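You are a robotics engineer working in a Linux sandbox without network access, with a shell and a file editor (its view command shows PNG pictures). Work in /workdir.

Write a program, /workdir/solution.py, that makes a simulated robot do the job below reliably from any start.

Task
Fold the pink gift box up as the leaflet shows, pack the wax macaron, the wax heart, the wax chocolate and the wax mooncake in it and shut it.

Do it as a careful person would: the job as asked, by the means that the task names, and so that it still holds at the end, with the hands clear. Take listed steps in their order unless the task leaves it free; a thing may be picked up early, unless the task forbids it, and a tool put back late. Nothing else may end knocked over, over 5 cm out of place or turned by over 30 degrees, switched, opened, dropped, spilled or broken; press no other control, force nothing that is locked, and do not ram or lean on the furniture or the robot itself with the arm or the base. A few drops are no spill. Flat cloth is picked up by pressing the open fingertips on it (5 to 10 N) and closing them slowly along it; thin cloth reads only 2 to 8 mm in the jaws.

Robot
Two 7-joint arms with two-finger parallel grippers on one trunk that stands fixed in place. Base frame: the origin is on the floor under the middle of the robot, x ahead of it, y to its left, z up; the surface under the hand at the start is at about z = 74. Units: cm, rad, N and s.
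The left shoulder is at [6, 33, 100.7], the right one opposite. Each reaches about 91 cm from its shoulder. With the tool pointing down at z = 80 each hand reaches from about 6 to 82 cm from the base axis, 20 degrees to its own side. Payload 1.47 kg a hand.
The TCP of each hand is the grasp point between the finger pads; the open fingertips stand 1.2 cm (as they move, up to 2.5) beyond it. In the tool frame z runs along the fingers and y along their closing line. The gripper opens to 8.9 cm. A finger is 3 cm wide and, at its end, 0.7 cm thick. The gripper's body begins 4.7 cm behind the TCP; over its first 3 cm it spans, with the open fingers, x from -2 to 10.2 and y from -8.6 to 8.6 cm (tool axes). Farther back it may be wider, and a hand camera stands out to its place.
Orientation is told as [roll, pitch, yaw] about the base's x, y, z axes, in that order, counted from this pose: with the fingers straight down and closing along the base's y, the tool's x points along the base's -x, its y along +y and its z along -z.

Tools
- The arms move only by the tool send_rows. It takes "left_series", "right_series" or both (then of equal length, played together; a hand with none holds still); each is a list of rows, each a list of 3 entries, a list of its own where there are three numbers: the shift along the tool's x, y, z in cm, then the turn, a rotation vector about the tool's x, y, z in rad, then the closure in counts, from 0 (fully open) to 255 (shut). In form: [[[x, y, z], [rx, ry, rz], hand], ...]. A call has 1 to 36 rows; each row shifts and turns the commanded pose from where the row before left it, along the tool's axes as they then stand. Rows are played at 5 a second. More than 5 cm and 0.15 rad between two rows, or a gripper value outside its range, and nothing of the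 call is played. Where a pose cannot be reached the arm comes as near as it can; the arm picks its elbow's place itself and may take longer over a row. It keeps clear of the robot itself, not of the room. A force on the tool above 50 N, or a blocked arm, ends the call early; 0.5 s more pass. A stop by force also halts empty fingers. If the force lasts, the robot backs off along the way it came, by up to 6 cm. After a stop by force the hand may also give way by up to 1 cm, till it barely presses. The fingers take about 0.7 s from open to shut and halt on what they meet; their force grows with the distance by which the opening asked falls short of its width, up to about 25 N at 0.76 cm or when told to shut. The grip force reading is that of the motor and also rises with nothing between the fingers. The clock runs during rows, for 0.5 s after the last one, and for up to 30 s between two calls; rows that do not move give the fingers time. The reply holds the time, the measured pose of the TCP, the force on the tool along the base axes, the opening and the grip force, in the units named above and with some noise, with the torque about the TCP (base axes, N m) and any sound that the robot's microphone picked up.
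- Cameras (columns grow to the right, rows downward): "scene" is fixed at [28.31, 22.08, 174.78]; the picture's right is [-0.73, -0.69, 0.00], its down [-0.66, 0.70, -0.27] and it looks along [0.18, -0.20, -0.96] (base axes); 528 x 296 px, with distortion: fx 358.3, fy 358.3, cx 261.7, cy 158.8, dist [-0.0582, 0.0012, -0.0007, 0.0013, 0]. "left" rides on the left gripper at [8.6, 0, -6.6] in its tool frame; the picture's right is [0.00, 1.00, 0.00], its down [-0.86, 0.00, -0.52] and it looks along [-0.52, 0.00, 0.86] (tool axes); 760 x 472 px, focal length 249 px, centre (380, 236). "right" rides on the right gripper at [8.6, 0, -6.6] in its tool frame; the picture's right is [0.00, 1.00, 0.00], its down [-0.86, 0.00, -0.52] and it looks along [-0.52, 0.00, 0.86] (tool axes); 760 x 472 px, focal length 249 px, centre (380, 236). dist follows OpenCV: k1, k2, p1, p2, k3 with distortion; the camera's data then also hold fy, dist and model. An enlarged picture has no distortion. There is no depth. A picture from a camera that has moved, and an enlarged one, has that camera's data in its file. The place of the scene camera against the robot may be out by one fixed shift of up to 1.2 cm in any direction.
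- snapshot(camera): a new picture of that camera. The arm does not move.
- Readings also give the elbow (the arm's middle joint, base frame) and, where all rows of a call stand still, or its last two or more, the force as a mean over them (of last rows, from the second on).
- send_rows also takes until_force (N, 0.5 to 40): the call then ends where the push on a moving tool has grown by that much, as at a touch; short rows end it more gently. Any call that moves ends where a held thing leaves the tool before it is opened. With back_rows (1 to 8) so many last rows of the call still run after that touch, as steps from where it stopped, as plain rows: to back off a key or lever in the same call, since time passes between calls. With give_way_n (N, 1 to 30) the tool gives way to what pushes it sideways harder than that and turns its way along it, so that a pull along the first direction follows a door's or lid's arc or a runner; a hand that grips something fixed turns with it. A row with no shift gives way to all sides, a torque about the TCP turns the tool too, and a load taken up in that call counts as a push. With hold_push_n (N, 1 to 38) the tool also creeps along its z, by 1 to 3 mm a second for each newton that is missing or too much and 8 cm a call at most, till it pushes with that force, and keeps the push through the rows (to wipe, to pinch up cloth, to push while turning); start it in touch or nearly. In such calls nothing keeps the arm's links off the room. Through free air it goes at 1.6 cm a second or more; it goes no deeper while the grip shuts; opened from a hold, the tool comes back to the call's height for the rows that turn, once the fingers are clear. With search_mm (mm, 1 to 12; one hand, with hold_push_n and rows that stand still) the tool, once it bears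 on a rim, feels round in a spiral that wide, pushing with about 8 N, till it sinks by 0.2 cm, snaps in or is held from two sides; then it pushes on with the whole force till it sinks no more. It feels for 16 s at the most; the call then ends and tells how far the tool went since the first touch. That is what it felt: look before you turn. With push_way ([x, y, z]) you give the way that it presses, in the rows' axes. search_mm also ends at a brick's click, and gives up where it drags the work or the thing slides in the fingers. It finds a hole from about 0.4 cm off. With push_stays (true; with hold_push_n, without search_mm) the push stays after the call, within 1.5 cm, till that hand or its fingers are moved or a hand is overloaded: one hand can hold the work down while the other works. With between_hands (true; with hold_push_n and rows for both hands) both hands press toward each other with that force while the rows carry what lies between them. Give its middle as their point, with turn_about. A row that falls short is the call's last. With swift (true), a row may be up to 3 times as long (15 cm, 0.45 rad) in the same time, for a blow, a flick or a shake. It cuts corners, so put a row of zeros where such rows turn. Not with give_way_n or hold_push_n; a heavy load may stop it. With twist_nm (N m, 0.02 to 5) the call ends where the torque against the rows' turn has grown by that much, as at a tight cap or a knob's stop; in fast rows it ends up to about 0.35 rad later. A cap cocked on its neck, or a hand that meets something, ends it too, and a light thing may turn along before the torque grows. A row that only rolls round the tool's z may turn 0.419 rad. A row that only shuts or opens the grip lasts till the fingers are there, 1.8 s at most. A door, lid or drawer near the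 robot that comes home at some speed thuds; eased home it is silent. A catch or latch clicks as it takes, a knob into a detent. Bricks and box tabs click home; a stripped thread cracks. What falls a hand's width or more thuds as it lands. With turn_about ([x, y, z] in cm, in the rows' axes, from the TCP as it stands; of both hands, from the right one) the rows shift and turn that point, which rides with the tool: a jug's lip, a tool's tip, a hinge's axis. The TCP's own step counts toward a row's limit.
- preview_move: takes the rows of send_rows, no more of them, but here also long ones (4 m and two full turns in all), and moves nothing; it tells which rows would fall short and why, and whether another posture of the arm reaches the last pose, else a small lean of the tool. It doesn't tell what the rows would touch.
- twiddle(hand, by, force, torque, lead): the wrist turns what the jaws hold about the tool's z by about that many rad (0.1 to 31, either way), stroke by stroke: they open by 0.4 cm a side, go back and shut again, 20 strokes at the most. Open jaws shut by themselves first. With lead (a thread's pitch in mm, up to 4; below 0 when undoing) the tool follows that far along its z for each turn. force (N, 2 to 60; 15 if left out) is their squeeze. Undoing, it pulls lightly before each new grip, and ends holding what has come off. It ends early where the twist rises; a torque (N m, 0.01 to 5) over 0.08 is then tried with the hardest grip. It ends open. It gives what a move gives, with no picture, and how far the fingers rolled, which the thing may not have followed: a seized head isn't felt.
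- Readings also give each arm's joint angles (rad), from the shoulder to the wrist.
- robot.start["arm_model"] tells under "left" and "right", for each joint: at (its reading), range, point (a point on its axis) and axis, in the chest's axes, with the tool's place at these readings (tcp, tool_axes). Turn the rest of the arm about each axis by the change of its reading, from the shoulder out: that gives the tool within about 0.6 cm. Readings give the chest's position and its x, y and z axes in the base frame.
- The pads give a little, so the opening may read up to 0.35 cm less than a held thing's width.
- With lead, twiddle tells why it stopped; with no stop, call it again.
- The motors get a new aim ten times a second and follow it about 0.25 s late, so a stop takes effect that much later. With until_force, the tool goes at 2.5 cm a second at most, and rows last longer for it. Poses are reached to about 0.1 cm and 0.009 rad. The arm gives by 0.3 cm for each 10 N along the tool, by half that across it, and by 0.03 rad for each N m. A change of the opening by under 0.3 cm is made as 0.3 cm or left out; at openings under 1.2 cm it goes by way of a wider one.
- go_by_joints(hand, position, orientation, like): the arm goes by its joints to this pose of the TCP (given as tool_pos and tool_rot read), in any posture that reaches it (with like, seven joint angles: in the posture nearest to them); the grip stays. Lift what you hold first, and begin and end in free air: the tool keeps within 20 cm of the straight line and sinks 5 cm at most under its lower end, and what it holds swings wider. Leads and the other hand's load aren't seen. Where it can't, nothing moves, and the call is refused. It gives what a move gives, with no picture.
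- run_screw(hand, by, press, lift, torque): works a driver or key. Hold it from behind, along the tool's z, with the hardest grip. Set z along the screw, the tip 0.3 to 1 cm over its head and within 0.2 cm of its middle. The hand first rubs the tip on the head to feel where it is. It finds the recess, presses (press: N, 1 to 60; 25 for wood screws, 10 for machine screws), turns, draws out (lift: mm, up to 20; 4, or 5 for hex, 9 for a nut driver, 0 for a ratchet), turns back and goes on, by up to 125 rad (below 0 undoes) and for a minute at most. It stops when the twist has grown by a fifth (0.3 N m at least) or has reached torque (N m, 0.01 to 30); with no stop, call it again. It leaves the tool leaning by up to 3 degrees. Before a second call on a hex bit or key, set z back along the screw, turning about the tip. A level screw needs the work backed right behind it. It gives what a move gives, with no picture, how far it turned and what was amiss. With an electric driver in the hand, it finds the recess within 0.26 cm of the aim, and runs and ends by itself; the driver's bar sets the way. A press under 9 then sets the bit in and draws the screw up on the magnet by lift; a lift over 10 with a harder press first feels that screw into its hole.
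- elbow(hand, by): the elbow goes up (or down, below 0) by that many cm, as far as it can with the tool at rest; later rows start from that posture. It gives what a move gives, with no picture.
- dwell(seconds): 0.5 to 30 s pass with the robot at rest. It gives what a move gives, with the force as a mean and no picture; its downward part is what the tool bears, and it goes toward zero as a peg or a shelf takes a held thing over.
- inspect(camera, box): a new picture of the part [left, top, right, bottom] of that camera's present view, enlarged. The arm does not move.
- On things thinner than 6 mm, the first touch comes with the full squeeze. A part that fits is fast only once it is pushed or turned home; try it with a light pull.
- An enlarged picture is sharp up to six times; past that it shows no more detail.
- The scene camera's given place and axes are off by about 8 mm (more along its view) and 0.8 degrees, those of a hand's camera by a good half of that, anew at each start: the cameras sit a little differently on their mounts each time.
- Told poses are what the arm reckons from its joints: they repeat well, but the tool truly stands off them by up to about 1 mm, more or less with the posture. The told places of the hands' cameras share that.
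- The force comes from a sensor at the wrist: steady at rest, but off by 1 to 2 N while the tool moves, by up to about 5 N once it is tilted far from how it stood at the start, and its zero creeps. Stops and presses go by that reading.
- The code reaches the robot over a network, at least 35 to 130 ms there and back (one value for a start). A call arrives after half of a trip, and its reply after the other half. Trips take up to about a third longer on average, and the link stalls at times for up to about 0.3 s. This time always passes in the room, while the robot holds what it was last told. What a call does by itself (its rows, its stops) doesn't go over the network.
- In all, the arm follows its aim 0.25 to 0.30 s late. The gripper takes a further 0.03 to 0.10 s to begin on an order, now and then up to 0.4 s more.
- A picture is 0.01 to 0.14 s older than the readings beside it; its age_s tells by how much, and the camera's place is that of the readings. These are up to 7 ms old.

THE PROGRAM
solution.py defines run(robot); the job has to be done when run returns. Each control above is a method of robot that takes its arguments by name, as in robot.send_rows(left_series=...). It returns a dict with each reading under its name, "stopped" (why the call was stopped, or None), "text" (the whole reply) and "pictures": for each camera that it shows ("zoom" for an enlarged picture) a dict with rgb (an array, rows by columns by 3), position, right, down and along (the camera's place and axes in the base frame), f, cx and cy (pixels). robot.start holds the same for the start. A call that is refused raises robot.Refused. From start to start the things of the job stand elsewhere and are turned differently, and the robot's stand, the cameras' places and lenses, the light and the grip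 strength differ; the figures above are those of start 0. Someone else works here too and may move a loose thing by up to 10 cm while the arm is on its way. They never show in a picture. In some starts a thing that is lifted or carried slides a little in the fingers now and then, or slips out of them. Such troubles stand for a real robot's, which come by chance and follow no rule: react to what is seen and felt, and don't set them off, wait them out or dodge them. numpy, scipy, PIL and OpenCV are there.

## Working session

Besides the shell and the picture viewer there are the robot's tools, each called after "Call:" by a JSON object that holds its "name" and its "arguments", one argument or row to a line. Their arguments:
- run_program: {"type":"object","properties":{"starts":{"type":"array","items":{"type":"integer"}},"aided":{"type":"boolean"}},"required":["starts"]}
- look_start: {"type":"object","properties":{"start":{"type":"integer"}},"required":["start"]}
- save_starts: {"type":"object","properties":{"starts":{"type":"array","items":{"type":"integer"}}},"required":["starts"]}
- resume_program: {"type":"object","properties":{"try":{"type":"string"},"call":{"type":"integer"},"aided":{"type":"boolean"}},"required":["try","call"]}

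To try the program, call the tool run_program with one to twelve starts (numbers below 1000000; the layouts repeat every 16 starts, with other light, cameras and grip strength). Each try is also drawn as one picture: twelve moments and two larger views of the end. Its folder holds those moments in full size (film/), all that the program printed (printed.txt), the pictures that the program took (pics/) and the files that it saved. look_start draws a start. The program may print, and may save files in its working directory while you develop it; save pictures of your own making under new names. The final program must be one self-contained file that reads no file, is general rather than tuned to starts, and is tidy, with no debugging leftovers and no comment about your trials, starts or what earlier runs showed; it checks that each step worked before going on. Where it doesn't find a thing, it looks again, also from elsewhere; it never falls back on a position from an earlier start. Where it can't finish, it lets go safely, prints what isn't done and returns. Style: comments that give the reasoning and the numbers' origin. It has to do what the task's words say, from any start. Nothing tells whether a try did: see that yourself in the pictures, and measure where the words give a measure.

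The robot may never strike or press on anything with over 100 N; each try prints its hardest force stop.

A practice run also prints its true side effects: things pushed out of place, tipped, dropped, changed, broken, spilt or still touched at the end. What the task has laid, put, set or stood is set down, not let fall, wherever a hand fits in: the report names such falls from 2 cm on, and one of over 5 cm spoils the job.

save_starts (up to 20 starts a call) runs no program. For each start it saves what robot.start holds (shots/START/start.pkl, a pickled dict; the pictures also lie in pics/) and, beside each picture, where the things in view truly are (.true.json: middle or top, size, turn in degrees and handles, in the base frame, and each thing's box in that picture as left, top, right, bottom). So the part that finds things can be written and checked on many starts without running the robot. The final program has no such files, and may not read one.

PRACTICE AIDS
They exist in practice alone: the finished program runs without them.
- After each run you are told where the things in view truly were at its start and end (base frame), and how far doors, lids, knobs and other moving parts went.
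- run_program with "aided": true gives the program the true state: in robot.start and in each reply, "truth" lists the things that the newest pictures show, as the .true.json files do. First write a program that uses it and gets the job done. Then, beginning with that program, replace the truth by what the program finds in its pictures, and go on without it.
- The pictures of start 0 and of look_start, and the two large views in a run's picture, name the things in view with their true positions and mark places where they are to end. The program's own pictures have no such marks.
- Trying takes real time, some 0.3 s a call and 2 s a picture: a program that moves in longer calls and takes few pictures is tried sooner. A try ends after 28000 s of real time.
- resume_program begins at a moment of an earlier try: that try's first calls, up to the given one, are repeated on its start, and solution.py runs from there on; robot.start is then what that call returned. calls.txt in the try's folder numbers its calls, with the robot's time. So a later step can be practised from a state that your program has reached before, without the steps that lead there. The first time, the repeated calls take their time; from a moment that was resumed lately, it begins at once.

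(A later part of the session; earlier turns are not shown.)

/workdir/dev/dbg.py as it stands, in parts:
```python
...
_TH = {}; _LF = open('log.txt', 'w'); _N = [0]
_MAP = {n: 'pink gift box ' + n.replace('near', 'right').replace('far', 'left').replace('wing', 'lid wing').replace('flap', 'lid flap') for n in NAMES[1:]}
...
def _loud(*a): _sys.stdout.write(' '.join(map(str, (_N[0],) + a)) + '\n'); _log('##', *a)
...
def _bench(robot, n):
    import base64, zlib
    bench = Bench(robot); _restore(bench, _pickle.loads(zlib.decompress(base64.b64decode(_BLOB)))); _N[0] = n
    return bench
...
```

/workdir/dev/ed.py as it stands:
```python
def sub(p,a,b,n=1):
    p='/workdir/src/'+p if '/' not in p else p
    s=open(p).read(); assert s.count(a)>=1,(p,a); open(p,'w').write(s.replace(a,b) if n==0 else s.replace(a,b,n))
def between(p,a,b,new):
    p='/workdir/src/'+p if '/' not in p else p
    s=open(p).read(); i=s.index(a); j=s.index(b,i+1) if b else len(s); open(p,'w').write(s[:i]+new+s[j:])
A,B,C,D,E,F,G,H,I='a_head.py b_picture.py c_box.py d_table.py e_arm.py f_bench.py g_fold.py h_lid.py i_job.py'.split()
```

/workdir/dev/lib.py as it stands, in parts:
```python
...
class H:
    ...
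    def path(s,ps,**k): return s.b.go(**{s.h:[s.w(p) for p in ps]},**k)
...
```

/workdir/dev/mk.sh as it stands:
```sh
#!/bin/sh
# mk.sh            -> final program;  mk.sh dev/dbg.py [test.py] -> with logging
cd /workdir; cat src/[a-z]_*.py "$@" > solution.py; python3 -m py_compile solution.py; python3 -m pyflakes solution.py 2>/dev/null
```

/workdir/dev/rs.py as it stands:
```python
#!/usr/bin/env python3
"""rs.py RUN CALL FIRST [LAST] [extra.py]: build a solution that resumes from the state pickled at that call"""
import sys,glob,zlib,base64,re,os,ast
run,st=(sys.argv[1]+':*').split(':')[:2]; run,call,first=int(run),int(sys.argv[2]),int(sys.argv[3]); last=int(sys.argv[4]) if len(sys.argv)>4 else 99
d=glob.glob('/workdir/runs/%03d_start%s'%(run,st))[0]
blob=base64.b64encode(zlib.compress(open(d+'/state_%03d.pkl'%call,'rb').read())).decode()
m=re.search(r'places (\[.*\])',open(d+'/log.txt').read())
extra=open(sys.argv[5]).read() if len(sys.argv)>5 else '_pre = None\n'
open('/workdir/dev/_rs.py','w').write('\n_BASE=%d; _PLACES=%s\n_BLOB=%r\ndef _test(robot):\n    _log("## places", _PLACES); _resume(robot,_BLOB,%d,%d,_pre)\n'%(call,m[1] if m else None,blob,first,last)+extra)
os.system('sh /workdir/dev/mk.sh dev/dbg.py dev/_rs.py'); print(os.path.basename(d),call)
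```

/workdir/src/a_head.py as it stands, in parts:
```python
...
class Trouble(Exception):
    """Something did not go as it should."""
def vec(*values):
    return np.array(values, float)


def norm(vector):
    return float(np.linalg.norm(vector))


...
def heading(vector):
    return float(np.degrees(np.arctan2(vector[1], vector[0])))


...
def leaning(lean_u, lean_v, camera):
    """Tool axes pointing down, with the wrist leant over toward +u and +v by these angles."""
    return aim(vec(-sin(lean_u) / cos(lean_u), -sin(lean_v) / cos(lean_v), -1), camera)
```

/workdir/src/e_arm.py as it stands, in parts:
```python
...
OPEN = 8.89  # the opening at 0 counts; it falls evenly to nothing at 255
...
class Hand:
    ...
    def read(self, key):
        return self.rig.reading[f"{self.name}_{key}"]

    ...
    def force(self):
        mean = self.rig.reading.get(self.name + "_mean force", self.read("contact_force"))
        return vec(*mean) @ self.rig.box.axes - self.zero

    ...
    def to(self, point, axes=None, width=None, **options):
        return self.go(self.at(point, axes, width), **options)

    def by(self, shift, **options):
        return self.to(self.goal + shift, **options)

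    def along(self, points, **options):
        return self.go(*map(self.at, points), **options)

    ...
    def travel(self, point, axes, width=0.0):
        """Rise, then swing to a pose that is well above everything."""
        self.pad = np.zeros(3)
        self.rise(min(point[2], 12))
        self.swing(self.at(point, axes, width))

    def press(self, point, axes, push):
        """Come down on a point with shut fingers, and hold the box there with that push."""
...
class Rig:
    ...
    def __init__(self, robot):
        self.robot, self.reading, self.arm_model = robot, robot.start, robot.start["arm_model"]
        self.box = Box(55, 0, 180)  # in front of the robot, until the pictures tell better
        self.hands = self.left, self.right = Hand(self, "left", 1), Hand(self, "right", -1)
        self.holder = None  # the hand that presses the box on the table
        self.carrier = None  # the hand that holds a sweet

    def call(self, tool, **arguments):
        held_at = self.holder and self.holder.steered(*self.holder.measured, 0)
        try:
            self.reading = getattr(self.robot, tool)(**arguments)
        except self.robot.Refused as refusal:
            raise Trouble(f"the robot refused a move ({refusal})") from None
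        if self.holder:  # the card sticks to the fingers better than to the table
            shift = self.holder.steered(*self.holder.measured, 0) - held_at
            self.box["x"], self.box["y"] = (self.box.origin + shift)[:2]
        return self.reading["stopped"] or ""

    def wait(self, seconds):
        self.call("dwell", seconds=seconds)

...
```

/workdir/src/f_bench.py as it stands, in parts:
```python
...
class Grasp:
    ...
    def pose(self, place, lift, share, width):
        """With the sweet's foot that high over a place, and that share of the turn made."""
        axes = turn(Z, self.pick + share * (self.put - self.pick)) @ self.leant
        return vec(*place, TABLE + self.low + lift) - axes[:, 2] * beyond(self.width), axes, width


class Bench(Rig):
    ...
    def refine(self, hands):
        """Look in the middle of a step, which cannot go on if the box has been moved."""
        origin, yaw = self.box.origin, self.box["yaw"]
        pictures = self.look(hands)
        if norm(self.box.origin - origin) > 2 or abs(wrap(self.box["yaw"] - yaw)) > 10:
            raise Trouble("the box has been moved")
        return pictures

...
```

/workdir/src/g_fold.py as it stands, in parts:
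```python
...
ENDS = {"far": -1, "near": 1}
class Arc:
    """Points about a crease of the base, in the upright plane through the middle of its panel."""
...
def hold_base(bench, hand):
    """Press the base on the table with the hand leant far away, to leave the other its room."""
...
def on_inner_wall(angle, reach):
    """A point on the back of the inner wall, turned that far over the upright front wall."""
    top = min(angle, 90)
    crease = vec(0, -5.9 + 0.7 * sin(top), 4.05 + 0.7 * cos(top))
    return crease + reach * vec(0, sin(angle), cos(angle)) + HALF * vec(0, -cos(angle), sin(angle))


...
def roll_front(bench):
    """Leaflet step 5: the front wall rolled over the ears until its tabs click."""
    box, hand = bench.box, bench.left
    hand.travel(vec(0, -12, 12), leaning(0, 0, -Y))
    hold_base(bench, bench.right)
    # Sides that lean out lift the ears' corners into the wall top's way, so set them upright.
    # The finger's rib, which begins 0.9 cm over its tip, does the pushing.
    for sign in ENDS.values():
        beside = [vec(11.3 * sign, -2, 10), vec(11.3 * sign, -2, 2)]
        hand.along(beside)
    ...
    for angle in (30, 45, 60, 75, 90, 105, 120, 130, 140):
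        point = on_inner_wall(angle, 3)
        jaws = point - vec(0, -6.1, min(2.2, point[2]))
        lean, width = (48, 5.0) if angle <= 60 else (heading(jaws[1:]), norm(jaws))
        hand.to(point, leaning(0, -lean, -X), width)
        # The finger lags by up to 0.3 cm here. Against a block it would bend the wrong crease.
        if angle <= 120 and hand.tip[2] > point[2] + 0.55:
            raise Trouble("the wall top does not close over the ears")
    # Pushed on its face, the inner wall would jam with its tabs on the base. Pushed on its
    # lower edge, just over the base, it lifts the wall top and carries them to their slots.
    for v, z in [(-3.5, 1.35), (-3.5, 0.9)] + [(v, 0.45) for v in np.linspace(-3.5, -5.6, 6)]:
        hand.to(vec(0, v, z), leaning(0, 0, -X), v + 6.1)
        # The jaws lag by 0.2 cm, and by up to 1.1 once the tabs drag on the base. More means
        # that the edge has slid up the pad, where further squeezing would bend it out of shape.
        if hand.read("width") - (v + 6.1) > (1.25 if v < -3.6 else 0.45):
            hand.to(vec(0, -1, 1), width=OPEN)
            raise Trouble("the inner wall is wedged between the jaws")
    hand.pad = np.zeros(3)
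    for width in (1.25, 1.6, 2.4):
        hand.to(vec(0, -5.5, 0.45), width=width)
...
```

```bash
cd /workdir; grep -E '^(24[0-3]|29[0-5]) ' runs/089_start25/log.txt | cut -c1-330; cat dev/sl.sh; cat dev/x2.py; grep -E '^(34[89]|35[01]) ' runs/088_start19/log.txt | cut -c1-330
```

```text
240 378 roll_front:1442<_resume:1901 send | l [-0.15 -4.25  0.76] F[ 0.4 -1.   4. ] w2.28 | r [0.05 2.7  1.12] F[ 0.7  0.3 18.8] w0.00 | ([49.3, 0.4], -179.0, 0) fw88 wt97 iw60 ns90 nbe88 nfe89 fs90 fbe88 ffe89
241 379 roll_front:1442<_resume:1901 send | l [-0.15 -4.51  0.81] F[0.7 0.5 2.5] w2.16 | r [0.06 2.7  1.12] F[ 0.6  0.4 18.7] w0.00 | ([49.3, 0.4], -179.0, 0) fw88 wt92 iw67 ns89 nbe88 nfe89 fs89 fbe88 ffe89
242 381 roll_front:1442<_resume:1901 send | l [-0.13 -4.86  0.81] F[0.3 1.7 3. ] w1.96 | r [0.06 2.7  1.12] F[ 0.7  0.1 18.7] w0.00 | ([49.3, 0.4], -179.0, 0) fw88 wt86 iw77 ns89 nbe88 nfe89 fs89 fbe88 ffe89
243 382 roll_front:1442<_resume:1901 send | l [-0.16 -5.11  0.83] F[-0.6  3.9  3.5] w1.84 | r [0.06 2.7  1.12] F[ 0.8 -0.  18.5] w0.00 | ([49.3, 0.4], -179.0, 0) fw88 wt82 iw83 ns89 nbe88 nfe89 fs89 fbe88 ffe89
290 445 roll_front:1442<_resume:1901 send | l [ 0.   -4.05  0.43] F[-1.4 -3.7  2.6] w2.36 | r [-0.03  2.75  1.11] F[ 0.3  0.5 18.5] w0.00 | ([49.2, 0.3], -179.0, 0) fw90 wt89 iw69 ns89 nbe88 nfe90 fs89 fbe88 ffe91
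291 446 roll_front:1442<_resume:1901 send | l [-0.01 -4.38  0.48] F[-1.  -3.4  2.1] w2.12 | r [-0.03  2.74  1.11] F[ 0.8  0.9 18.5] w0.00 | ([49.2, 0.3], -179.0, 0) fw89 wt86 iw75 ns89 nbe88 nfe89 fs88 fbe88 ffe90
292 448 roll_front:1442<_resume:1901 send | l [-0.01 -4.68  0.52] F[ 0.  -3.   2.3] w1.92 | r [-0.04  2.74  1.1 ] F[ 0.6  0.7 18.4] w0.00 | ([49.2, 0.3], -179.0, 0) fw89 wt82 iw83 ns88 nbe88 nfe89 fs88 fbe88 ffe90
293 449 roll_front:1442<_resume:1901 send | l [ 0.01 -5.07  0.53] F[-2.1  0.7  1.7] w1.60 | r [-0.03  2.74  1.1 ] F[ 0.6  0.6 18.6] w0.00 | ([49.2, 0.3], -179.0, 0) fw89 wt75 iw94 ns88 nbe88 nfe89 fs88 fbe88 ffe90
294 450 roll_front:1442<_resume:1901 send | l [-0.02 -5.33  0.54] F[-2.   2.3  3.1] w1.48 | r [-0.02  2.74  1.1 ] F[ 0.7  0.5 18.5] w0.00 | ([49.2, 0.3], -179.0, 0) fw89 wt73 iw99 ns88 nbe88 nfe89 fs88 fbe88 ffe89
295 451 roll_front:1450<_resume:1901 send | l [-0.02 -5.59  0.51] F[-0.8 -0.9  2.8] w1.44 | r [-0.03  2.74  1.1 ] F[ 0.6  0.7 18.5] w0.00 | ([49.2, 0.3], -179.0, 0) fw89 wt72 iw100 ns88 nbe88 nfe89 fs88 fbe88 ffe89
#!/bin/sh
# sl.sh RUN FROM TO [hand l|r|b] : compact log
f=$(ls -d /workdir/runs/$(printf %03d ${1%%:*})_start$(echo $1 | grep -q : && echo ${1##*:} || echo "*"))/log.txt
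python3 - "$f" $2 $3 ${4:-b} "${5:-}" <<'P'
import sys,re
f,a,b,h,keep=sys.argv[1],int(sys.argv[2]),int(sys.argv[3]),sys.argv[4],sys.argv[5].split(',') if sys.argv[5] else None
n=0
for l in open(f):
    m=re.match(r'(\d+) ',l)
    if m: n=int(m[1])
    if not a<=n<=b or 'snapshot' in l: continue
    p=l.rstrip().split(' | ')
    if len(p)>=4:
        head=p[0].split(); t=p[3]
        t=re.sub(r'\(\[(.*?), (.*?)\], (.*?), (.*?)\)',r'(\1 \2 \3 t\4)',t)
        if keep: t=re.sub(r' ([a-z]+)(-?\d+)(?= |$)',lambda m:m[0] if m[1] in keep else '',t)
        sq=lambda s:re.sub(r'\s+',' ',s).replace('[ ','[').replace(' ]',']')
        print(head[0],head[2].split('<')[0],*([sq(p[1])] if h in'lb' else []),*([sq(p[2])] if h in 'rb' else []),t[:200])
    else: print(l.rstrip()[:230])
P
_pre=None
def _ang(): return tuple(round(_TH[_MAP[n]]['now']) for n in ('front wall','wall top','inner wall'))
def _pass(b,path,dv,dz):
    hand=b.left; off=vec(0,dv,dz); hand.pad=np.zeros(3)
    hand.to(vec(0,-14,11),leaning(0,0,-X))
    arc = Arc(-5.9 * Y, -Y, 7.0); hand.pad=Y
    hand.to(arc(2.5, 40, 2), leaning(0, -48, -X), 2.5)
    hand.along([arc(2, 33), arc(0, 40), arc(0, 55), arc(0, 70)])
    hand.to(vec(0, -6, 6.8), width=5.0, step=1)
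    for angle in (30, 45, 60, 75, 90, 105, 120, 130, 140):
        point = on_inner_wall(angle, 3)
        jaws = point - vec(0, -6.1, min(2.2, point[2]))
        lean, width = (48, 5.0) if angle <= 60 else (heading(jaws[1:]), norm(jaws))
        hand.to(point+off, leaning(0, -lean, -X), width)
    out=[_ang()]
    for v,z in path:
        hand.to(vec(0,v,z)+off,leaning(0,0,-X),v+6.1); out.append(_ang())
        if hand.read('width')-(v+6.1)>0.45: out.append('W');break
    _loud(len(path),dv,dz,*['%d/%d/%d'%o if o!='W' else o for o in out])
    hand.to(vec(0,-1,1),width=OPEN); hand.to(vec(0,-1,11))
OLD=[(-2.85,1.4),(-2.85,1.0),(-2.85,.45),(-3.3,.45),(-3.6,.45)]
NEW=[(-3.47,1.35),(-3.5,.9),(-3.5,.45)]
def _test(robot):
    b=_bench(robot,_BASE); hand=b.left
    hand.travel(vec(0, -12, 12), leaning(0, 0, -Y)); hold_base(b,b.right)
    for sign in ENDS.values():
        hand.along([vec(11 * sign, -2, 10), vec(10.5 * sign, -2, 3)])
        hand.to(vec(8.45 * sign, -2, 3), step=0.5)
        hand.along([vec(10.5 * sign, -2, 3), vec(10.5 * sign, -2, 10)], step=1.5)
    hand.to(vec(0,-14,11),leaning(0,0,-X))
    rng=np.random.default_rng(1)
    for i in range(10):
        _true(b,hand)
        try: _pass(b,OLD if i%3==2 else NEW,round(rng.uniform(-.2,.2),2),round(rng.uniform(-.1,.1),2))
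        except Trouble as t: _loud(t); break
        b.right.bear_down()
348 527 roll_front:1437 send | l [-0.18 -4.02  0.76] F[-1.6  1.1  3.9] w2.32 | r [0.05 2.63 1.17] F[ 0.1 -0.4 19.4] w0.00 | ([57.6, -3.9], -179.0, 0) fw88 wt97 iw60 ns91 nbe90 nfe89 fs91 fbe88 ffe89
349 528 roll_front:1437 send | l [-0.19 -4.37  0.78] F[-1.   1.4  4.8] w2.05 | r [0.05 2.63 1.17] F[ 0.1 -0.7 19.2] w0.00 | ([57.6, -3.9], -179.0, 0) fw88 wt88 iw74 ns89 nbe90 nfe89 fs89 fbe88 ffe89
350 530 roll_front:1437 send | l [-0.2  -4.72  0.85] F[-1.2  2.6  4.4] w1.77 | r [0.05 2.63 1.16] F[ 0.2 -0.5 19.2] w0.00 | ([57.5, -3.9], -179.0, 0) fw88 wt80 iw87 ns89 nbe90 nfe89 fs88 fbe88 ffe89
351 530 roll_front:1437 send | l [-0.19 -5.01  0.83] F[-2.8  4.9  3.9] w1.56 | r [0.05 2.62 1.17] F[ 0.3 -0.6 19.3] w0.00 | ([57.5, -3.9], -179.0, 0) fw89 wt75 iw95 ns89 nbe90 nfe89 fs88 fbe88 ffe89
```

```bash
cd /workdir; cat dev/dbg.py
```

```text
# ======================= debugging (not part of the final program)
import json as _json, sys as _sys, time as _time, pickle as _pickle, traceback as _tb
np.set_printoptions(precision=2, suppress=True, linewidth=220)
_TH = {}; _LF = open('log.txt', 'w'); _N = [0]
_MAP = {n: 'pink gift box ' + n.replace('near', 'right').replace('far', 'left').replace('wing', 'lid wing').replace('flap', 'lid flap') for n in NAMES[1:]}
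def _ab(n): return ''.join(w[0] for w in n.split()) if ' ' in n else n[:3]
def _log(*a): _LF.write(' '.join(map(str, a)) + '\n'); _LF.flush()
def _say(*a): _log('##', *a)
def _loud(*a): _sys.stdout.write(' '.join(map(str, (_N[0],) + a)) + '\n'); _log('##', *a)
def print(*a): (_say if 'is folded' in a[0] else _loud)(*a)
def _where():
    f = _sys._getframe(2); out = []
    while f:
        if f.f_code.co_name not in ('call', 'move', 'go', 'to', 'by', 'along', '_call', '<lambda>', 'run', 'work', '_run', '<module>', '_w', '_look', 'do', 'refine'): out.append('%s:%d' % (f.f_code.co_name, f.f_lineno))
        if f.f_code.co_name in ('run', '_run'): break
        f = f.f_back
    return '<'.join(out[:2])
class _Proxy:
    def __init__(s, r): s.r = r; s.start = r.start; s.Refused = r.Refused; s.bench = None
    def __getattr__(s, k):
        f = getattr(s.r, k)
        def _w(**a):
            try: r = f(**a)
            except s.r.Refused as e: _say('REFUSED', k, _where(), e); raise
            _N[0] += 1; fresh = {}
            for t in r.get('truth') or []: _TH[t['name']] = t; fresh[t['name']] = t
            extra = [l[:170] for l in r['text'].split('\n') if not l.startswith(('left_', 'right_', 'clock', 'chest', 'left joints', 'right joints', 'taken', 'stops so', 'hardest')) and 'as much as was asked' not in l]
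            b = s.bench
            if 'clock' in r and b:
                old = b.reading; b.reading = r; x = _TH.get('pink gift box')
                _log(_N[0], '%.0f' % r['clock'], _where(), k[:4], *['| %s %s F%s w%.2f' % (h.name[0], h.tip, h.force.round(1), h.read('width')) for h in b.hands],
                     '|', x and (x['centre'][:2], x['yaw'], x['tilt']), ' '.join('%s%d' % (_ab(n), round(fresh[m]['now'])) for n, m in _MAP.items() if m in fresh and abs(fresh[m]['now']) > 1.5), *extra)
                b.reading = old
            else: _log(_N[0], _where(), k, a.get('camera'))
            if [l for l in extra if 'click' not in l]: _say('  !', _N[0], _where(), *extra)
            return r
        return _w
_look0 = Bench.look; _LOOKS = []
def _look(self, hands, scans=()):
    before = dict(self.box.state); n0 = _N[0]
    try: P = _look0(self, hands, scans)
    finally:
        _LOOKS.append(dict(n=n0, hands=[h.name for h in hands], before=before, after=dict(self.box.state), scans=scans, where=_where(), cams={h.name: (h.camera.grey, h.camera.mount.copy()) for h in self.hands}, truth={k: dict(v) for k, v in _TH.items() if 'gift' in k or 'wax' in k}))
        _pickle.dump(_LOOKS, open('looks.pkl', 'wb'))
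    b = self.box; x = _TH.get('pink gift box'); f = _say if scans else _log
    f('look', _N[0], _where(), 's%.2f' % b.support(P), vec(b['x'], b['y'], wrap(b['yaw'] - 180)), 'err' if x else '', vec(b['x'] - x['centre'][0], b['y'] - x['centre'][1], wrap(b['yaw'] - x['yaw'])) if x else '',
      ' '.join('%s%d%s' % (_ab(n), round(b[n]), '/%d' % round(_TH[_MAP[n]]['now']) if _MAP[n] in _TH else '') for c, _ in scans for n in c))
    if scans or len(hands) == 2:
        self_state = dict(box=dict(b.state), cams=[(h.camera.grey, h.camera.mount) for h in self.hands], sweets={k: s.outline for k, s in self.sweets.items()}, n=_N[0], edge=self.table.edge, clutter=np.float16(self.table.clutter))
        _pickle.dump(self_state, open('state_%03d.pkl' % _N[0], 'wb'))
    return P
Bench.look = _look
def _wrap(cls, name, fmt):
    f0 = getattr(cls, name) if isinstance(cls, type) else globals()[name]
    def _w(*a, **k):
        r = f0(*a, **k); fmt(r, *a, **k); return r
    setattr(cls, name, _w) if isinstance(cls, type) else globals().__setitem__(name, _w)
def _sw(self): return ' '.join('%s%s%s' % (k[:3], s.centre.round(1), (s.centre - _TH['wax ' + k]['centre'][:2]).round(1) if 'wax ' + k in _TH else '') for k, s in self.sweets.items())
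_wrap(Bench, 'survey', lambda r, s: _say('survey edge', s.table.edge, vec(s.box['x'], s.box['y'], s.box['yaw']), _sw(s)))
_wrap(Bench, 'calibrate', lambda r, s: _log('cal', [h.camera.mount for h in s.hands]))
_wrap(None, 'choose_places', lambda r, s: _say('places', [(p['x'], p['y']) for p in r] and [(float(p['x']), float(p['y'])) for p in r]))
_wrap(Bench, 'plan_grasp', lambda g, s, h, sw, spot, put: _say('plan', _N[0], h.name, sw.name, sw.centre.round(1), '->', spot.round(1), 'pick %d put %d lean %d' % (g.pick, g.put, np.degrees(np.arcsin(g.leant[0, 2])))))
_wrap(Bench, 'carry', lambda r, s, *a, **k: _log('carried', _sw(s)))
_wrap(Bench, 'seek', lambda r, s, n: _say('seek', _N[0], n))
_init0 = Bench.__init__
def _init(self, robot): _init0(self, robot); robot.bench = self
Bench.__init__ = _init
def _restore(bench, st):
    bench.box.state.update(st['box']); bench.sweets = {k: Sweet(k, np.array(o)) for k, o in st['sweets'].items()}
    for sw in bench.sweets.values():
        u, v, _ = bench.box.from_world(vec(*sw.centre, TABLE)); sw.packed = abs(u) < 4.6 and -2.9 < v < 4.0
    for h, (g, m) in zip(bench.hands, st['cams']): h.camera.grey = np.float32(g); h.camera.mount[:] = m
    t = bench.table = Table.__new__(Table); t.points = t.CORNER + t.CELL * np.moveaxis(np.indices(t.SHAPE), 0, -1); t.edge = st['edge']; t.on_top = t.points[..., 0] > t.edge + 1; t.clutter = np.float32(st['clutter'])
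def _resume(robot, blob, first, last=99, pre=None):
    import base64, zlib
    bench = Bench(robot); _restore(bench, _pickle.loads(zlib.decompress(base64.b64decode(blob))))
    _N[0] = _BASE
    for h in bench.hands:
        if h.pose[2] < 0.1: h.pose = *h.pose[:2], 0.0
    places = choose_places(bench) if _PLACES is None else [Box(x, y, 180) for x, y in _PLACES]
    if pre: pre(bench)
    try:
        for step in STEPS[first:last + 1]: do(bench, step, places)
    except Trouble as t: _say('STOPPED', t); let_go(bench)
    return bench
def _true(bench, hand):
    bench.picture(hand); x = _TH['pink gift box']; b = bench.box
    b['x'], b['y'], b['yaw'] = x['centre'][0], x['centre'][1], x['yaw']
    for n, m in _MAP.items():
        if m in _TH: b[n] = _TH[m]['now']
def _bench(robot, n):
    import base64, zlib
    bench = Bench(robot); _restore(bench, _pickle.loads(zlib.decompress(base64.b64decode(_BLOB)))); _N[0] = n
    return bench
_run0 = run
def run(robot):
    t = _time.time(); p = _Proxy(robot)
    try: globals().get('_test', _run0)(p)
    except Exception: _loud(_tb.format_exc()[-900:])
    _loud('end calls', _N[0], 'clock', p.bench.reading['clock'], 'real %.0f' % (_time.time() - t))
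```

```bash
cd /workdir; python3 - <<'EOF'
import sys
sys.path.insert(0,'/workdir/dev')
from ed import *
s=open('dev/dbg.py').read()
s=s.replace("'| %s %s F%s w%.2f' % (h.name[0], h.tip, h.force.round(1), h.read('width'))","'| %s %s F%s w%.2f/%.0f' % (h.name[0], h.tip, h.force.round(1), h.read('width'), h.read('finger_force'))")
open('dev/dbg.py','w').write(s)
sub(G,'''    for v, z in [(-3.5, 1.35), (-3.5, 0.9)] + [(v, 0.45) for v in np.linspace(-3.5, -5.6, 6)]:
''','''    for v, z in [(-3.5, 1.35), (-3.5, 0.9), (-3.5, 0.45), (-3.9, 0.45), (-4.3, 0.75), (-4.75, 1.05),
                 (-5.2, 1.2), (-5.6, 1.2)]:
''')
EOF
python3 dev/rs.py 88:25 200 4 4
```

```text
088_start25 200
```

Call:
{"name": "resume_program", "arguments": {
  "try": "088_start25",
  "call": 200,
  "aided": true
}}

```text
start 25: the program ran to its end; ended at 407 s after 69 calls; force stops 0; side effects: none; picture: runs/090_start25/film.png
truly, at the start (base frame, cm): pink gift box middle [46.4, 0.0, 74.1], turned -164.0 degrees; wax macaron middle [45.6, 20.5, 75.0], turned 79.0 degrees; pink gift box inside top [46.5, -0.2, 74.3], turned -164.0 degrees; wax heart middle [54.6, 22.4, 74.9], turned 20.0 degrees; wax chocolate middle [70.8, -28.2, 74.8], turned 135.0 degrees; wax mooncake middle [51.2, -42.5, 74.9], turned -19.0 degrees; pink gift box inner wall middle [43.1, 12.0, 74.1], turned to 0.0 degrees (shut 90.0, open 0.0); pink gift box wall top middle [43.7, 9.8, 74.1], turned to -0.0 degrees (shut 90.0, open 0.0); pink gift box front wall middle [44.3, 7.6, 74.1], turned to -0.0 degrees (shut 90.0, open 0.0); core pin middle [42.0, 30.5, 77.3], turned -90.0 degrees; pink gift box left front ear middle [53.5, 10.3, 74.1], turned to -0.0 degrees (shut 90.0,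 open 0.0); pink gift box right front ear middle [35.0, 5.1, 74.1], turned to -0.0 degrees (shut 90.0, open 0.0); core pin middle [42.0, 34.5, 77.3], turned -90.0 degrees; pink gift box left side middle [55.7, 2.6, 74.1], turned to 0.0 degrees (shut 90.0, open 0.0); pink gift box right side middle [37.2, -2.6, 74.1], turned to 0.0 degrees (shut 90.0, open 0.0); brass thumb nut middle [52.0, 32.5, 74.8], turned -90.0 degrees
truly, at the end (base frame, cm): pink gift box middle [49.2, 0.4, 74.1], turned -179.0 degrees; wax macaron middle [45.6, 20.5, 75.0], turned 79.0 degrees; pink gift box inside top [49.2, 0.3, 74.3], turned -179.0 degrees; wax heart middle [54.6, 22.4, 74.9], turned 20.0 degrees; wax chocolate middle [70.8, -28.2, 74.8], turned 135.0 degrees; wax mooncake middle [51.2, -42.5, 74.9], turned -19.0 degrees; pink gift box wall top middle [49.1, 6.0, 78.2], turned to 70.8 degrees (shut 90.0, open 0.0); pink gift box inner wall middle [49.1, 5.6, 76.4], turned to 104.9 degrees (shut 90.0, open 0.0); pink gift box front wall middle [49.1, 6.4, 76.1], turned to 89.3 degrees (shut 90.0, open 0.0); pink gift box left front ear middle [54.4, 6.1, 76.1], turned to 89.5 degrees (shut 90.0, open 0.0); pink gift box lid middle [49.6, -14.8, 74.2], turned to -0.1 degrees (shut 90.0, open 0.0); pink gift box back wall middle [49.4, -7.4, 74.2], turned to 0.1 degrees (shut 90.0, open 0.0); pink gift box left back ear middle [54.8, -5.1, 76.1], turned to 87.9 degrees (shut 90.0, open 0.0); pink gift box right back ear middle [43.9, -5.3, 76.1], turned to 88.2 degrees (shut 90.0, open 0.0); pink gift box left side middle [56.9, 0.6, 76.1], turned to 89.0 degrees (shut 90.0, open 0.0); pink gift box right side middle [41.6, 0.3, 76.1], turned to 89.8 degrees (shut 90.0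, open 0.0)
truly, parts that move: pink gift box inner wall turns from 90 (shut) to 0 (open) degrees: 0 at the start, 0 to 107 on the way, 104.9 at the end; pink gift box wall top turns from 90 (shut) to 0 (open) degrees: -0 at the start, -0 to 98.4 on the way, 70.8 at the end; pink gift box front wall turns from 90 (shut) to 0 (open) degrees: -0 at the start, -0 to 90.8 on the way, 89.3 at the end; pink gift box left front ear turns from 90 (shut) to 0 (open) degrees: -0 at the start, -0 to 93.4 on the way, 89.5 at the end; pink gift box right front ear turns from 90 (shut) to 0 (open) degrees: -0 at the start, -0 to 92.2 on the way, 89.5 at the end; pink gift box left side turns from 90 (shut) to 0 (open) degrees: 0 at the start, 0 to 92.3 on the way, 89 at the end; pink gift box right side turns from 90 (shut) to 0 (open) degrees: 0 at the start, 0 to 92.3 on the way, 89.8 at the end; pink gift box left back ear turns from 90 (shut) to 0 (open) degrees: 88 at the start, 87.9 to 88 on the way, 87.9 at the end
269 end calls 269 clock 406.6 real 89
```

```bash
cd /workdir; sh dev/sl.sh 90:25 228 382 l fw,wt,iw | sed 's/(.*t\([0-9]*\))/t\1/' | grep -v 'bear_down\|swing\|rise\|14[12][0-9] \|143[0-5] ' | cut -c1-150
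```

```text
230 roll_front:1443 l [-0.01 -3.81 1.58] F[0.5 -0.9 3.4] w2.16/0 t0 fw91 wt98 iw53
231 roll_front:1443 l [0.01 -3.54 1.42] F[0.3 -0.3 1.2] w2.68/1 t0 fw91 wt98 iw46 stopped in row 1 (left hand): the held thing left the tool; the comm
##   ! 231 roll_front:1443<_resume:1902 stopped in row 1 (left hand): the held thing left the tool; the commanded pose is now the measured one
237 roll_front:1443 l [-0.03 -3.6 1.15] F[0.5 -1. 4.9] w2.68/2 t0 fw90 wt98 iw48
238 roll_front:1443 l [-0.05 -3.56 0.78] F[0.8 -1.5 5.3] w2.72/2 t0 fw90 wt98 iw51
239 roll_front:1443 l [-0.06 -3.91 0.67] F[-0.3 -1.1 3.8] w2.44/6 t0 fw90 wt98 iw57
240 roll_front:1443 l [-0.05 -4.21 0.73] F[-3. 1.6 -2.4] w2.32/11 t0 fw88 wt97 iw60
241 roll_front:1443 l [-0. -4.58 0.97] F[-3. 3.5 -2.9] w2.04/18 t1 fw88 wt87 iw74
242 roll_front:1443 l [0.02 -4.88 1.05] F[-2.7 5.9 -4.3] w1.88/15 t2 fw88 wt83 iw82
243 roll_front:1443 l [0.1 -5.29 1.06] F[-1.5 7.3 -4.6] w1.64/18 t1 fw88 wt76 iw92
244 roll_front:1451 l [-0.01 -5.65 0.6] F[-0.4 0.7 -0.9] w1.12/2 t0 fw90 wt70 iw107 stopped in row 1 (left hand): the held thing left the tool; the co
##   ! 244 roll_front:1451<_resume:1902 stopped in row 1 (left hand): the held thing left the tool; the commanded pose is now the measured one
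249 roll_front:1451 l [-0.04 -5.67 0.61] F[0.8 -4.1 2.3] w1.12/3 t0 fw90 wt70 iw107
250 roll_front:1451 l [-0. -5.49 0.51] F[0.1 -0.1 -0.2] w1.60/0 t0 fw90 wt70 iw107
251 roll_front:1451 l [0.02 -5.48 0.55] F[0. 0.1 -0.5] w2.40/0 t0 fw90 wt70 iw107
252 roll_front:1455 l [0.01 -5.48 6.] F[-0.2 0. -0.5] w2.40/0 t0 fw90 wt70 iw107
253 press:721 l [-0.03 -5.55 5.87] F[0. 0.2 -0.3] w0.00/15 t0 fw90 wt70 iw107
254 press:723 l [-0.01 -5.57 4.3] F[0.4 -0.7 0.4] w0.00/15 t0 fw90 wt70 iw106
261 press_ridge:1468 l [0.58 -6.09 4.26] F[-0.9 -1.3 1.9] w0.00/15 t0 fw89 wt70 iw106
## look 269 stand_by:954<_resume:1902 s0.87 [49.26  0.23  1.33] err [ 0.06 -0.17  0.33] fw88/89 wt89/71 iw90/105
## end calls 269 clock 406.6 real 89
```

```bash
cd /workdir; sh dev/sl.sh 90:25 254 261 l fw,wt,iw | sed 's/(.*t\([0-9]*\))/t\1/' | cut -c1-150; for s in 16 17 18 19 21 22 24 30; do n=$(grep 'press_ridge:1462' runs/088_start$s/log.txt | head -1 | awk '{print $1}'); sh dev/sl.sh 88:$s $((n-1)) $((n-1)) l fw,wt,iw | sed 's/(.*t\([0-9]*\))/t\1/' | cut -c1-150; done; sh dev/sl.sh 89:25 305 308 l fw,wt,iw;  sh dev/sl.sh 89:25 372 373 l fw,wt,iw
```

```text
254 press:723 l [-0.01 -5.57 4.3] F[0.4 -0.7 0.4] w0.00/15 t0 fw90 wt70 iw106
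255 bear_down:732 l [-0.06 -5.54 4.26] F[2.8 -2. 8.6] w0.00/14 t0 fw90 wt70 iw106
256 bear_down:732 l [-0.07 -5.53 4.24] F[4.8 -2.8 17.1] w0.00/14 t0 fw90 wt70 iw106
257 bear_down:732 l [-0.08 -5.53 4.23] F[4.5 -3.3 22.9] w0.00/14 t0 fw90 wt70 iw106
258 bear_down:732 l [-0.09 -5.53 4.22] F[2.9 -1.6 27.9] w0.00/14 t0 fw90 wt71 iw106
259 bear_down:732 l [-0.1 -5.53 4.23] F[1.1 -0.8 26.6] w0.00/14 t0 fw89 wt71 iw106
260 bear_down:732 l [-0.11 -5.53 4.22] F[0.5 -0.8 29.7] w0.00/14 t0 fw89 wt71 iw106
261 press_ridge:1468 l [0.58 -6.09 4.26] F[-0.9 -1.3 1.9] w0.00/15 t0 fw89 wt70 iw106
287 bear_down:732 l [-0.04 -5.48 4.15] F[-0.6 -0.2 29.2] w0.00 t0 fw91 wt89 iw90
267 bear_down:732 l [-0.13 -5.38 4.15] F[1.9 -1. 31.] w0.00 t0 fw91 wt90 iw89
273 bear_down:732 l [-0.11 -5.46 4.17] F[-0.2 -0.6 29.7] w0.00 t0 fw91 wt89 iw90
417 bear_down:732 l [-0.09 -5.31 4.11] F[0.8 -0.4 28.8] w0.00 t0 fw91 wt94 iw85
306 bear_down:732 l [-0.11 -5.4 4.14] F[1. -0.9 28.8] w0.00 t0 fw91 wt89 iw90
275 bear_down:732 l [-0.14 -5.47 4.15] F[1.1 -0.4 28.8] w0.00 t0 fw91 wt89 iw90
325 bear_down:732 l [-0.13 -5.4 4.14] F[1.2 -0.8 30.] w0.00 t0 fw91 wt90 iw89
299 bear_down:732 l [-0.1 -5.4 4.19] F[1.4 -1. 29.3] w0.00 t0 fw91 wt90 iw89
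305 bear_down:732 l [0. -5.17 4.02] F[2.4 -1.3 27.8] w0.00 (49.2 0.3 -179.0 t0) fw53 wt55 iw70
306 bear_down:732 l [-0. -5.15 4.02] F[0.8 -0.6 27.] w0.00 (49.2 0.3 -179.0 t0) fw54 wt55 iw70
307 bear_down:732 l [0.01 -5.11 4.02] F[0.9 0.4 29.1] w0.00 (49.2 0.3 -179.0 t0) fw54 wt55 iw70
308 press_ridge:1467 l [0.67 -5.73 4.07] F[-1.3 0.6 2.3] w0.00 (49.0 0.4 -178.0 t0) fw52 wt58 iw67
372 bear_down:732 l [-0.06 -5.44 4.02] F[-0.7 0. 27.8] w0.00 (49.1 0.4 -178.0 t0) fw91 wt90 iw89
373 bear_down:732 l [-0.06 -5.43 4.01] F[2. -1.3 30.5] w0.00 (49.1 0.4 -178.0 t0) fw91 wt90 iw89
```

```bash
cd /workdir; for d in runs/0[5-9]*; do if [ -f $d/log.txt ] && grep -q press_ridge $d/log.txt; then echo $(basename $d) $(grep -c 'press_ridge.*send' $d/log.txt) $(grep 'heard' $d/log.txt | awk '{printf "%s:%s ", $1, $3}' | sed 's/<[^ ]*//g') $(grep -o 'heard.*' $d/log.txt | sort | uniq -c | tr '\n' ';'); fi; done | cut -c1-200
```

```text
068_start2 15 279:press:688 1 heard: click, click;
069_start1 6 391:press:711 1 heard: click, click;
069_start2 6 299:press:711 1 heard: click, click;
075_start0 6 296:bear_down:731 1 heard: click, click;
075_start3 6 436:press:722 1 heard: click, click;
075_start5 6 337:press:722 1 heard: click, click;
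075_start6 3 262:roll_front:1367 ##:262 2 heard: click, click stopped in row 1 (left hand): the held thing left the tool; the commanded pose is now the measured one;
075_start8 6 475:press:722 1 heard: click, click;
075_start9 6 393:press:722 1 heard: click, click;
083_start10 6 302:press:723 1 heard: click, click;
083_start11 6 326:press:723 1 heard: click, click;
083_start12 6 261:press:723 1 heard: click, click;
083_start13 6 324:press:723 1 heard: click, click;
083_start14 9
083_start15 6 248:press:723 1 heard: click, click;
083_start4 6 296:bear_down:732 1 heard: click, click;
083_start6 3 259:press:723 1 heard: click, click;
083_start7 6 297:press:723 1 heard: click, click;
084_start14 12
088_start16 6 280:press:723 1 heard: click, click;
088_start17 6 260:press:723 1 heard: click, click;
088_start18 6 266:press:723 1 heard: click, click;
088_start19 6 353:rise:700 1 heard: click, click;
088_start21 6 301:press:723 1 heard: click, click;
088_start22 6 264:roll_front:1445 1 heard: click, click;
088_start24 6 318:press:723 1 heard: click, click;
088_start25 6
088_start30 6 293:press:723 1 heard: click, click;
089_start25 6 366:press:723 1 heard: click, click;
090_start25 3
```

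```bash
cd /workdir; python3 - <<'EOF'
import sys
sys.path.insert(0,'/workdir/dev')
from ed import *
sub(G,'''    for v, z in [(-3.5, 1.35), (-3.5, 0.9), (-3.5, 0.45), (-3.9, 0.45), (-4.3, 0.75), (-4.75, 1.05),
                 (-5.2, 1.2), (-5.6, 1.2)]:
''','''    for v, z in [(-3.5, 1.35), (-3.5, 0.9)] + [(v, 0.45) for v in np.linspace(-3.5, -5.6, 6)]:
''')
EOF
cat > dev/x3.py <<'EOF'
_pre=None
def _ang(): return '%d/%d/%d'%tuple(round(_TH[_MAP[n]]['now']) for n in ('front wall','wall top','inner wall'))
def _st(hand,tag): _loud(tag,_ang(),'w%.2f/%.0f'%(hand.read('width'),hand.read('finger_force')),hand.tip,hand.force.round(1),'t',_TH['pink gift box']['tilt'])
def _test(robot):
    b=_bench(robot,_BASE); hand=b.left
    for h in b.hands:
        if h.pose[2] < 0.1: h.pose = *h.pose[:2], 0.0
    hand.travel(vec(0, -12, 12), leaning(0, 0, -Y)); hold_base(b,b.right)
    for sign in ENDS.values():
        beside = [vec(11.3 * sign, -2, 10), vec(11.3 * sign, -2, 2)]
        hand.along(beside)
        hand.to(vec(8.55 * sign, -2, 2), step=0.5)
        hand.along(beside[::-1], step=1.5)
    hand.to(vec(0,-14,11),leaning(0,0,-X)); b.refine([hand])
    arc = Arc(-5.9 * Y, -Y, 7.0); hand.pad=Y
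    hand.to(arc(2.5, 40, 2), leaning(0, -48, -X), 2.5)
    hand.along([arc(2, 33), arc(0, 40), arc(0, 55), arc(0, 70)])
    hand.to(vec(0, -6, 6.8), width=5.0, step=1)
    for angle in (30, 45, 60, 75, 90, 105, 120, 130, 140):
        point = on_inner_wall(angle, 3)
        jaws = point - vec(0, -6.1, min(2.2, point[2]))
        lean, width = (48, 5.0) if angle <= 60 else (heading(jaws[1:]), norm(jaws))
        hand.to(point, leaning(0, -lean, -X), width)
    for v, z in [(-3.5, 1.35), (-3.5, 0.9)] + [(v, 0.45) for v in np.linspace(-3.5, -5.6, 6)]:
        hand.to(vec(0,v,z),leaning(0,0,-X),v+6.1); _st(hand,'sq')
    hand.pad=np.zeros(3)
    mid=vec(0,-5.75,0.6)
    for tag,act in _ACTS(b,hand,mid):
        if hand.read('width')<1.0: break
        act(); _st(hand,tag)
def _ACTS(b,hand,mid):
    roll=lambda a:(lambda:hand.to(mid,leaning(0,a,-X),0.0))
    return [('shut',roll(0)),('r+5',roll(5)),('r0',roll(0)),('r+5',roll(5)),('r-3',roll(-3)),('r+5',roll(5)),('r0',roll(0)),('wait',lambda:b.wait(10)),
            ('push',lambda:hand.to(mid-0.6*Y)),('back',roll(0))]
EOF
python3 dev/rs.py 88:25 200 4 4 dev/x3.py
```

```text
088_start25 200
```

Call:
{"name": "resume_program", "arguments": {
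  "try": "088_start25",
  "call": 200,
  "aided": true
}}

```text
start 25: the program ran to its end; ended at 393 s after 55 calls; force stops 0; side effects: sweet box is still touched; sweet box front is still touched; sweet box inner is still touched; picture: runs/091_start25/film.png
truly, at the start (base frame, cm): pink gift box middle [46.4, 0.0, 74.1], turned -164.0 degrees; wax macaron middle [45.6, 20.5, 75.0], turned 79.0 degrees; pink gift box inside top [46.5, -0.2, 74.3], turned -164.0 degrees; wax heart middle [54.6, 22.4, 74.9], turned 20.0 degrees; wax chocolate middle [70.8, -28.2, 74.8], turned 135.0 degrees; wax mooncake middle [51.2, -42.5, 74.9], turned -19.0 degrees; pink gift box inner wall middle [43.1, 12.0, 74.1], turned to 0.0 degrees (shut 90.0, open 0.0); pink gift box wall top middle [43.7, 9.8, 74.1], turned to -0.0 degrees (shut 90.0, open 0.0); pink gift box front wall middle [44.3, 7.6, 74.1], turned to -0.0 degrees (shut 90.0, open 0.0); core pin middle [42.0, 30.5, 77.3], turned -90.0 degrees; pink gift box left front ear middle [53.5, 10.3, 74.1], turned to -0.0 degrees (shut 90.0, open 0.0); pink gift box right front ear middle [35.0, 5.1, 74.1], turned to -0.0 degrees (shut 90.0, open 0.0); core pin middle [42.0, 34.5, 77.3], turned -90.0 degrees; pink gift box left side middle [55.7, 2.6, 74.1], turned to 0.0 degrees (shut 90.0, open 0.0); pink gift box right side middle [37.2, -2.6, 74.1], turned to 0.0 degrees (shut 90.0, open 0.0); brass thumb nut middle [52.0, 32.5, 74.8], turned -90.0 degrees
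truly, at the end (base frame, cm): pink gift box middle [49.3, 0.5, 74.1], turned -179.0 degrees; wax macaron middle [45.6, 20.5, 75.0], turned 79.0 degrees; pink gift box inside top [49.3, 0.3, 74.3], turned -179.0 degrees; wax heart middle [54.6, 22.4, 74.9], turned 20.0 degrees; wax chocolate middle [70.8, -28.2, 74.8], turned 135.0 degrees; wax mooncake middle [51.2, -42.5, 74.9], turned -19.0 degrees; pink gift box wall top middle [49.3, 6.1, 78.1], turned to 77.8 degrees (shut 90.0, open 0.0); pink gift box inner wall middle [49.3, 5.8, 76.3], turned to 102.7 degrees (shut 90.0, open 0.0); pink gift box front wall middle [49.2, 6.4, 76.1], turned to 89.6 degrees (shut 90.0, open 0.0); pink gift box back wall middle [49.4, -7.4, 74.1], turned to 0.3 degrees (shut 90.0, open 0.0); pink gift box left front ear middle [54.5, 6.2, 76.2], turned to 89.5 degrees (shut 90.0, open 0.0); pink gift box right front ear middle [44.0, 6.0, 76.2], turned to 89.5 degrees (shut 90.0, open 0.0); pink gift box right back ear middle [43.9, -5.2, 76.1], turned to 88.2 degrees (shut 90.0, open 0.0); pink gift box left back ear middle [54.9, -5.1, 76.1], turned to 87.9 degrees (shut 90.0, open 0.0); pink gift box right side middle [41.6, 0.4, 76.1], turned to 88.5 degrees (shut 90.0, open 0.0); pink gift box left side middle [57.0, 0.6, 76.1], turned to 88.2 degrees (shut 90.0, open 0.0)
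truly, parts that move: pink gift box inner wall turns from 90 (shut) to 0 (open) degrees: 0 at the start, 0 to 110.3 on the way, 102.7 at the end; pink gift box wall top turns from 90 (shut) to 0 (open) degrees: -0 at the start, -0 to 98.5 on the way, 77.8 at the end; pink gift box front wall turns from 90 (shut) to 0 (open) degrees: -0 at the start, -0 to 90.8 on the way, 89.6 at the end; pink gift box left front ear turns from 90 (shut) to 0 (open) degrees: -0 at the start, -0 to 93.4 on the way, 89.5 at the end; pink gift box right front ear turns from 90 (shut) to 0 (open) degrees: -0 at the start, -0 to 91.5 on the way, 89.5 at the end; pink gift box left side turns from 90 (shut) to 0 (open) degrees: 0 at the start, 0 to 92.3 on the way, 88.2 at the end; pink gift box right side turns from 90 (shut) to 0 (open) degrees: 0 at the start, 0 to 92.3 on the way, 88.5 at the end; pink gift box left back ear turns from 90 (shut) to 0 (open) degrees: 88 at the start, 87.9 to 88 on the way, 87.9 at the end
235 sq 91/98/44 w2.60/3 [-0.06 -3.51  1.59] [ 0.7 -0.7  6.6] t 0
242 sq 90/98/50 w2.64/2 [-0.05 -3.52  1.14] [ 1.8 -1.5  4.9] t 0
243 sq 90/98/52 w2.64/3 [-0.14 -3.5   0.79] [ 0.7 -2.1  5.1] t 0
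244 sq 90/97/57 w2.40/7 [-0.13 -3.85  0.71] [ 0.5 -0.3  4.5] t 0
245 sq 88/97/60 w2.28/11 [-0.15 -4.16  0.72] [ 0.8 -0.   3.8] t 0
246 sq 88/91/68 w2.16/17 [-0.12 -4.42  0.75] [-1.1  2.6  2.3] t 0
247 sq 88/83/81 w1.88/16 [-0.11 -4.78  0.76] [-0.2  3.1  4. ] t 0
248 sq 88/79/87 w1.76/13 [-0.11 -5.06  0.79] [-1.4  5.6  2.9] t 0
249 shut 88/78/88 w1.72/13 [-0.13 -5.33  0.81] [-0.9  4.8  1.5] t 0
250 r+5 91/73/94 w1.80/13 [-0.11 -5.34  0.85] [0.6 3.7 2.9] t 0
251 r0 90/70/106 w1.12/14 [-0.11 -5.57  0.86] [-0.5  2.8  1.9] t 0
252 r+5 91/70/110 w1.08/13 [-0.11 -5.74  0.84] [-0.3  0.5  1.7] t 0
253 r-3 90/71/108 w1.04/20 [-0.11 -5.65  0.76] [-1.4  3.4  3.4] t 0
254 r+5 91/78/103 w1.08/20 [-0.11 -5.73  0.73] [ 1.3 -0.6  3.2] t 0
255 r0 90/78/103 w0.92/18 [-0.09 -5.69  0.73] [-1.7  2.2  0.8] t 0
255 end calls 255 clock 392.7 real 66
```

```bash
cd /workdir; grep -n 'press_ridge' src/*.py; python3 - <<'EOF'
import sys
sys.path.insert(0,'/workdir/dev')
from ed import *
s=open(G).read()
i=s.index('    # Pushed on its face, the inner wall would jam')
s=s[:i]+'''    seat_tabs(bench)


def seat_tabs(bench):
    """Squeeze the hanging inner wall against the front wall, and press its tabs home."""
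    box, hand, upright = bench.box, bench.left, leaning(0, 0, -X)
    # Pushed on its face, the inner wall would jam with its tabs on the base. Pushed on its
    # lower edge, just over the base, it lifts the wall top and carries them to their slots.
    for z in (1.35, 0.9, 0.45):
        hand.to(vec(0, -3.5, z), upright, 2.6)
        # The jaws lag by 0.2 cm at most. More means that the edge has slid up the pad, where
        # further squeezing would bend the wall out of shape.
        if hand.read("width") > 3.05:
            hand.to(vec(0, -1, 1), width=OPEN)
            raise Trouble("the inner wall is wedged between the jaws")
    for v in np.linspace(-3.9, -5.6, 5):
        hand.to(vec(0, v, 0.45), width=v + 6.1)
    # The tabs drag on the base with about as much force as a weak grip has. Rocking the jaws
    # eases them on, until they are over their slots and the layers lie 0.95 cm thick.
    hand.pad = np.zeros(3)
    for _ in range(8):
        if hand.read("width") < 1.02:
            break
        for lean in (5, 0):
            hand.to(vec(0, -5.75, 0.6), leaning(0, lean, -X), 0.0)
    if hand.read("width") > 1.2:
        hand.to(vec(0, -6, 1), width=OPEN)
        raise Trouble("the tabs did not reach their slots")
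    for width in (1.25, 1.6, 2.4):
        hand.to(vec(0, -5.5, 0.45), width=width)
    hand.by(5.5 * Z)
    box["front wall"] = box["wall top"] = box["inner wall"] = 90
    for end in ENDS:
        box[end + " side"] = box[end + " front ear"] = 89
    # Pressing the wall top level, to 4.2 cm, drives the tabs in.
    holder = bench.holder
    hand.press(vec(0, -5.55, 4.2), upright, 30)
    bench.holder = holder
    hand.by(2 * Z, step=0.4)
    if not bench.clicked:
        raise Trouble("the tabs did not click home")
'''
open(G,'w').write(s)
sub(G,'''    """Leaflet step 5: the front wall rolled over the ears until its tabs click."""''','''    """Leaflet step 5: the front wall rolled over the ears, and its tabs into their slots."""''')
sub(E,'''        self.carrier = None  # the hand that holds a sweet
''','''        self.carrier = None  # the hand that holds a sweet
        self.clicked = False  # the microphone has heard the tabs go home
''')
sub(E,'''        if self.holder:  # the card sticks''','''        self.clicked |= "click" in self.reading["text"]
        if self.holder:  # the card sticks''')
EOF
python3 dev/rs.py 88:25 200 4 4
```

```text
src/g_fold.py:229:    press_ridge(bench)
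src/g_fold.py:232:def press_ridge(bench):
src/h_lid.py:194:    press_ridge(bench)
088_start25 200Traceback (most recent call last):
  File "<stdin>", line 4, in <module>
FileNotFoundError: [Errno 2] No such file or directory: 'g_fold.py'
```

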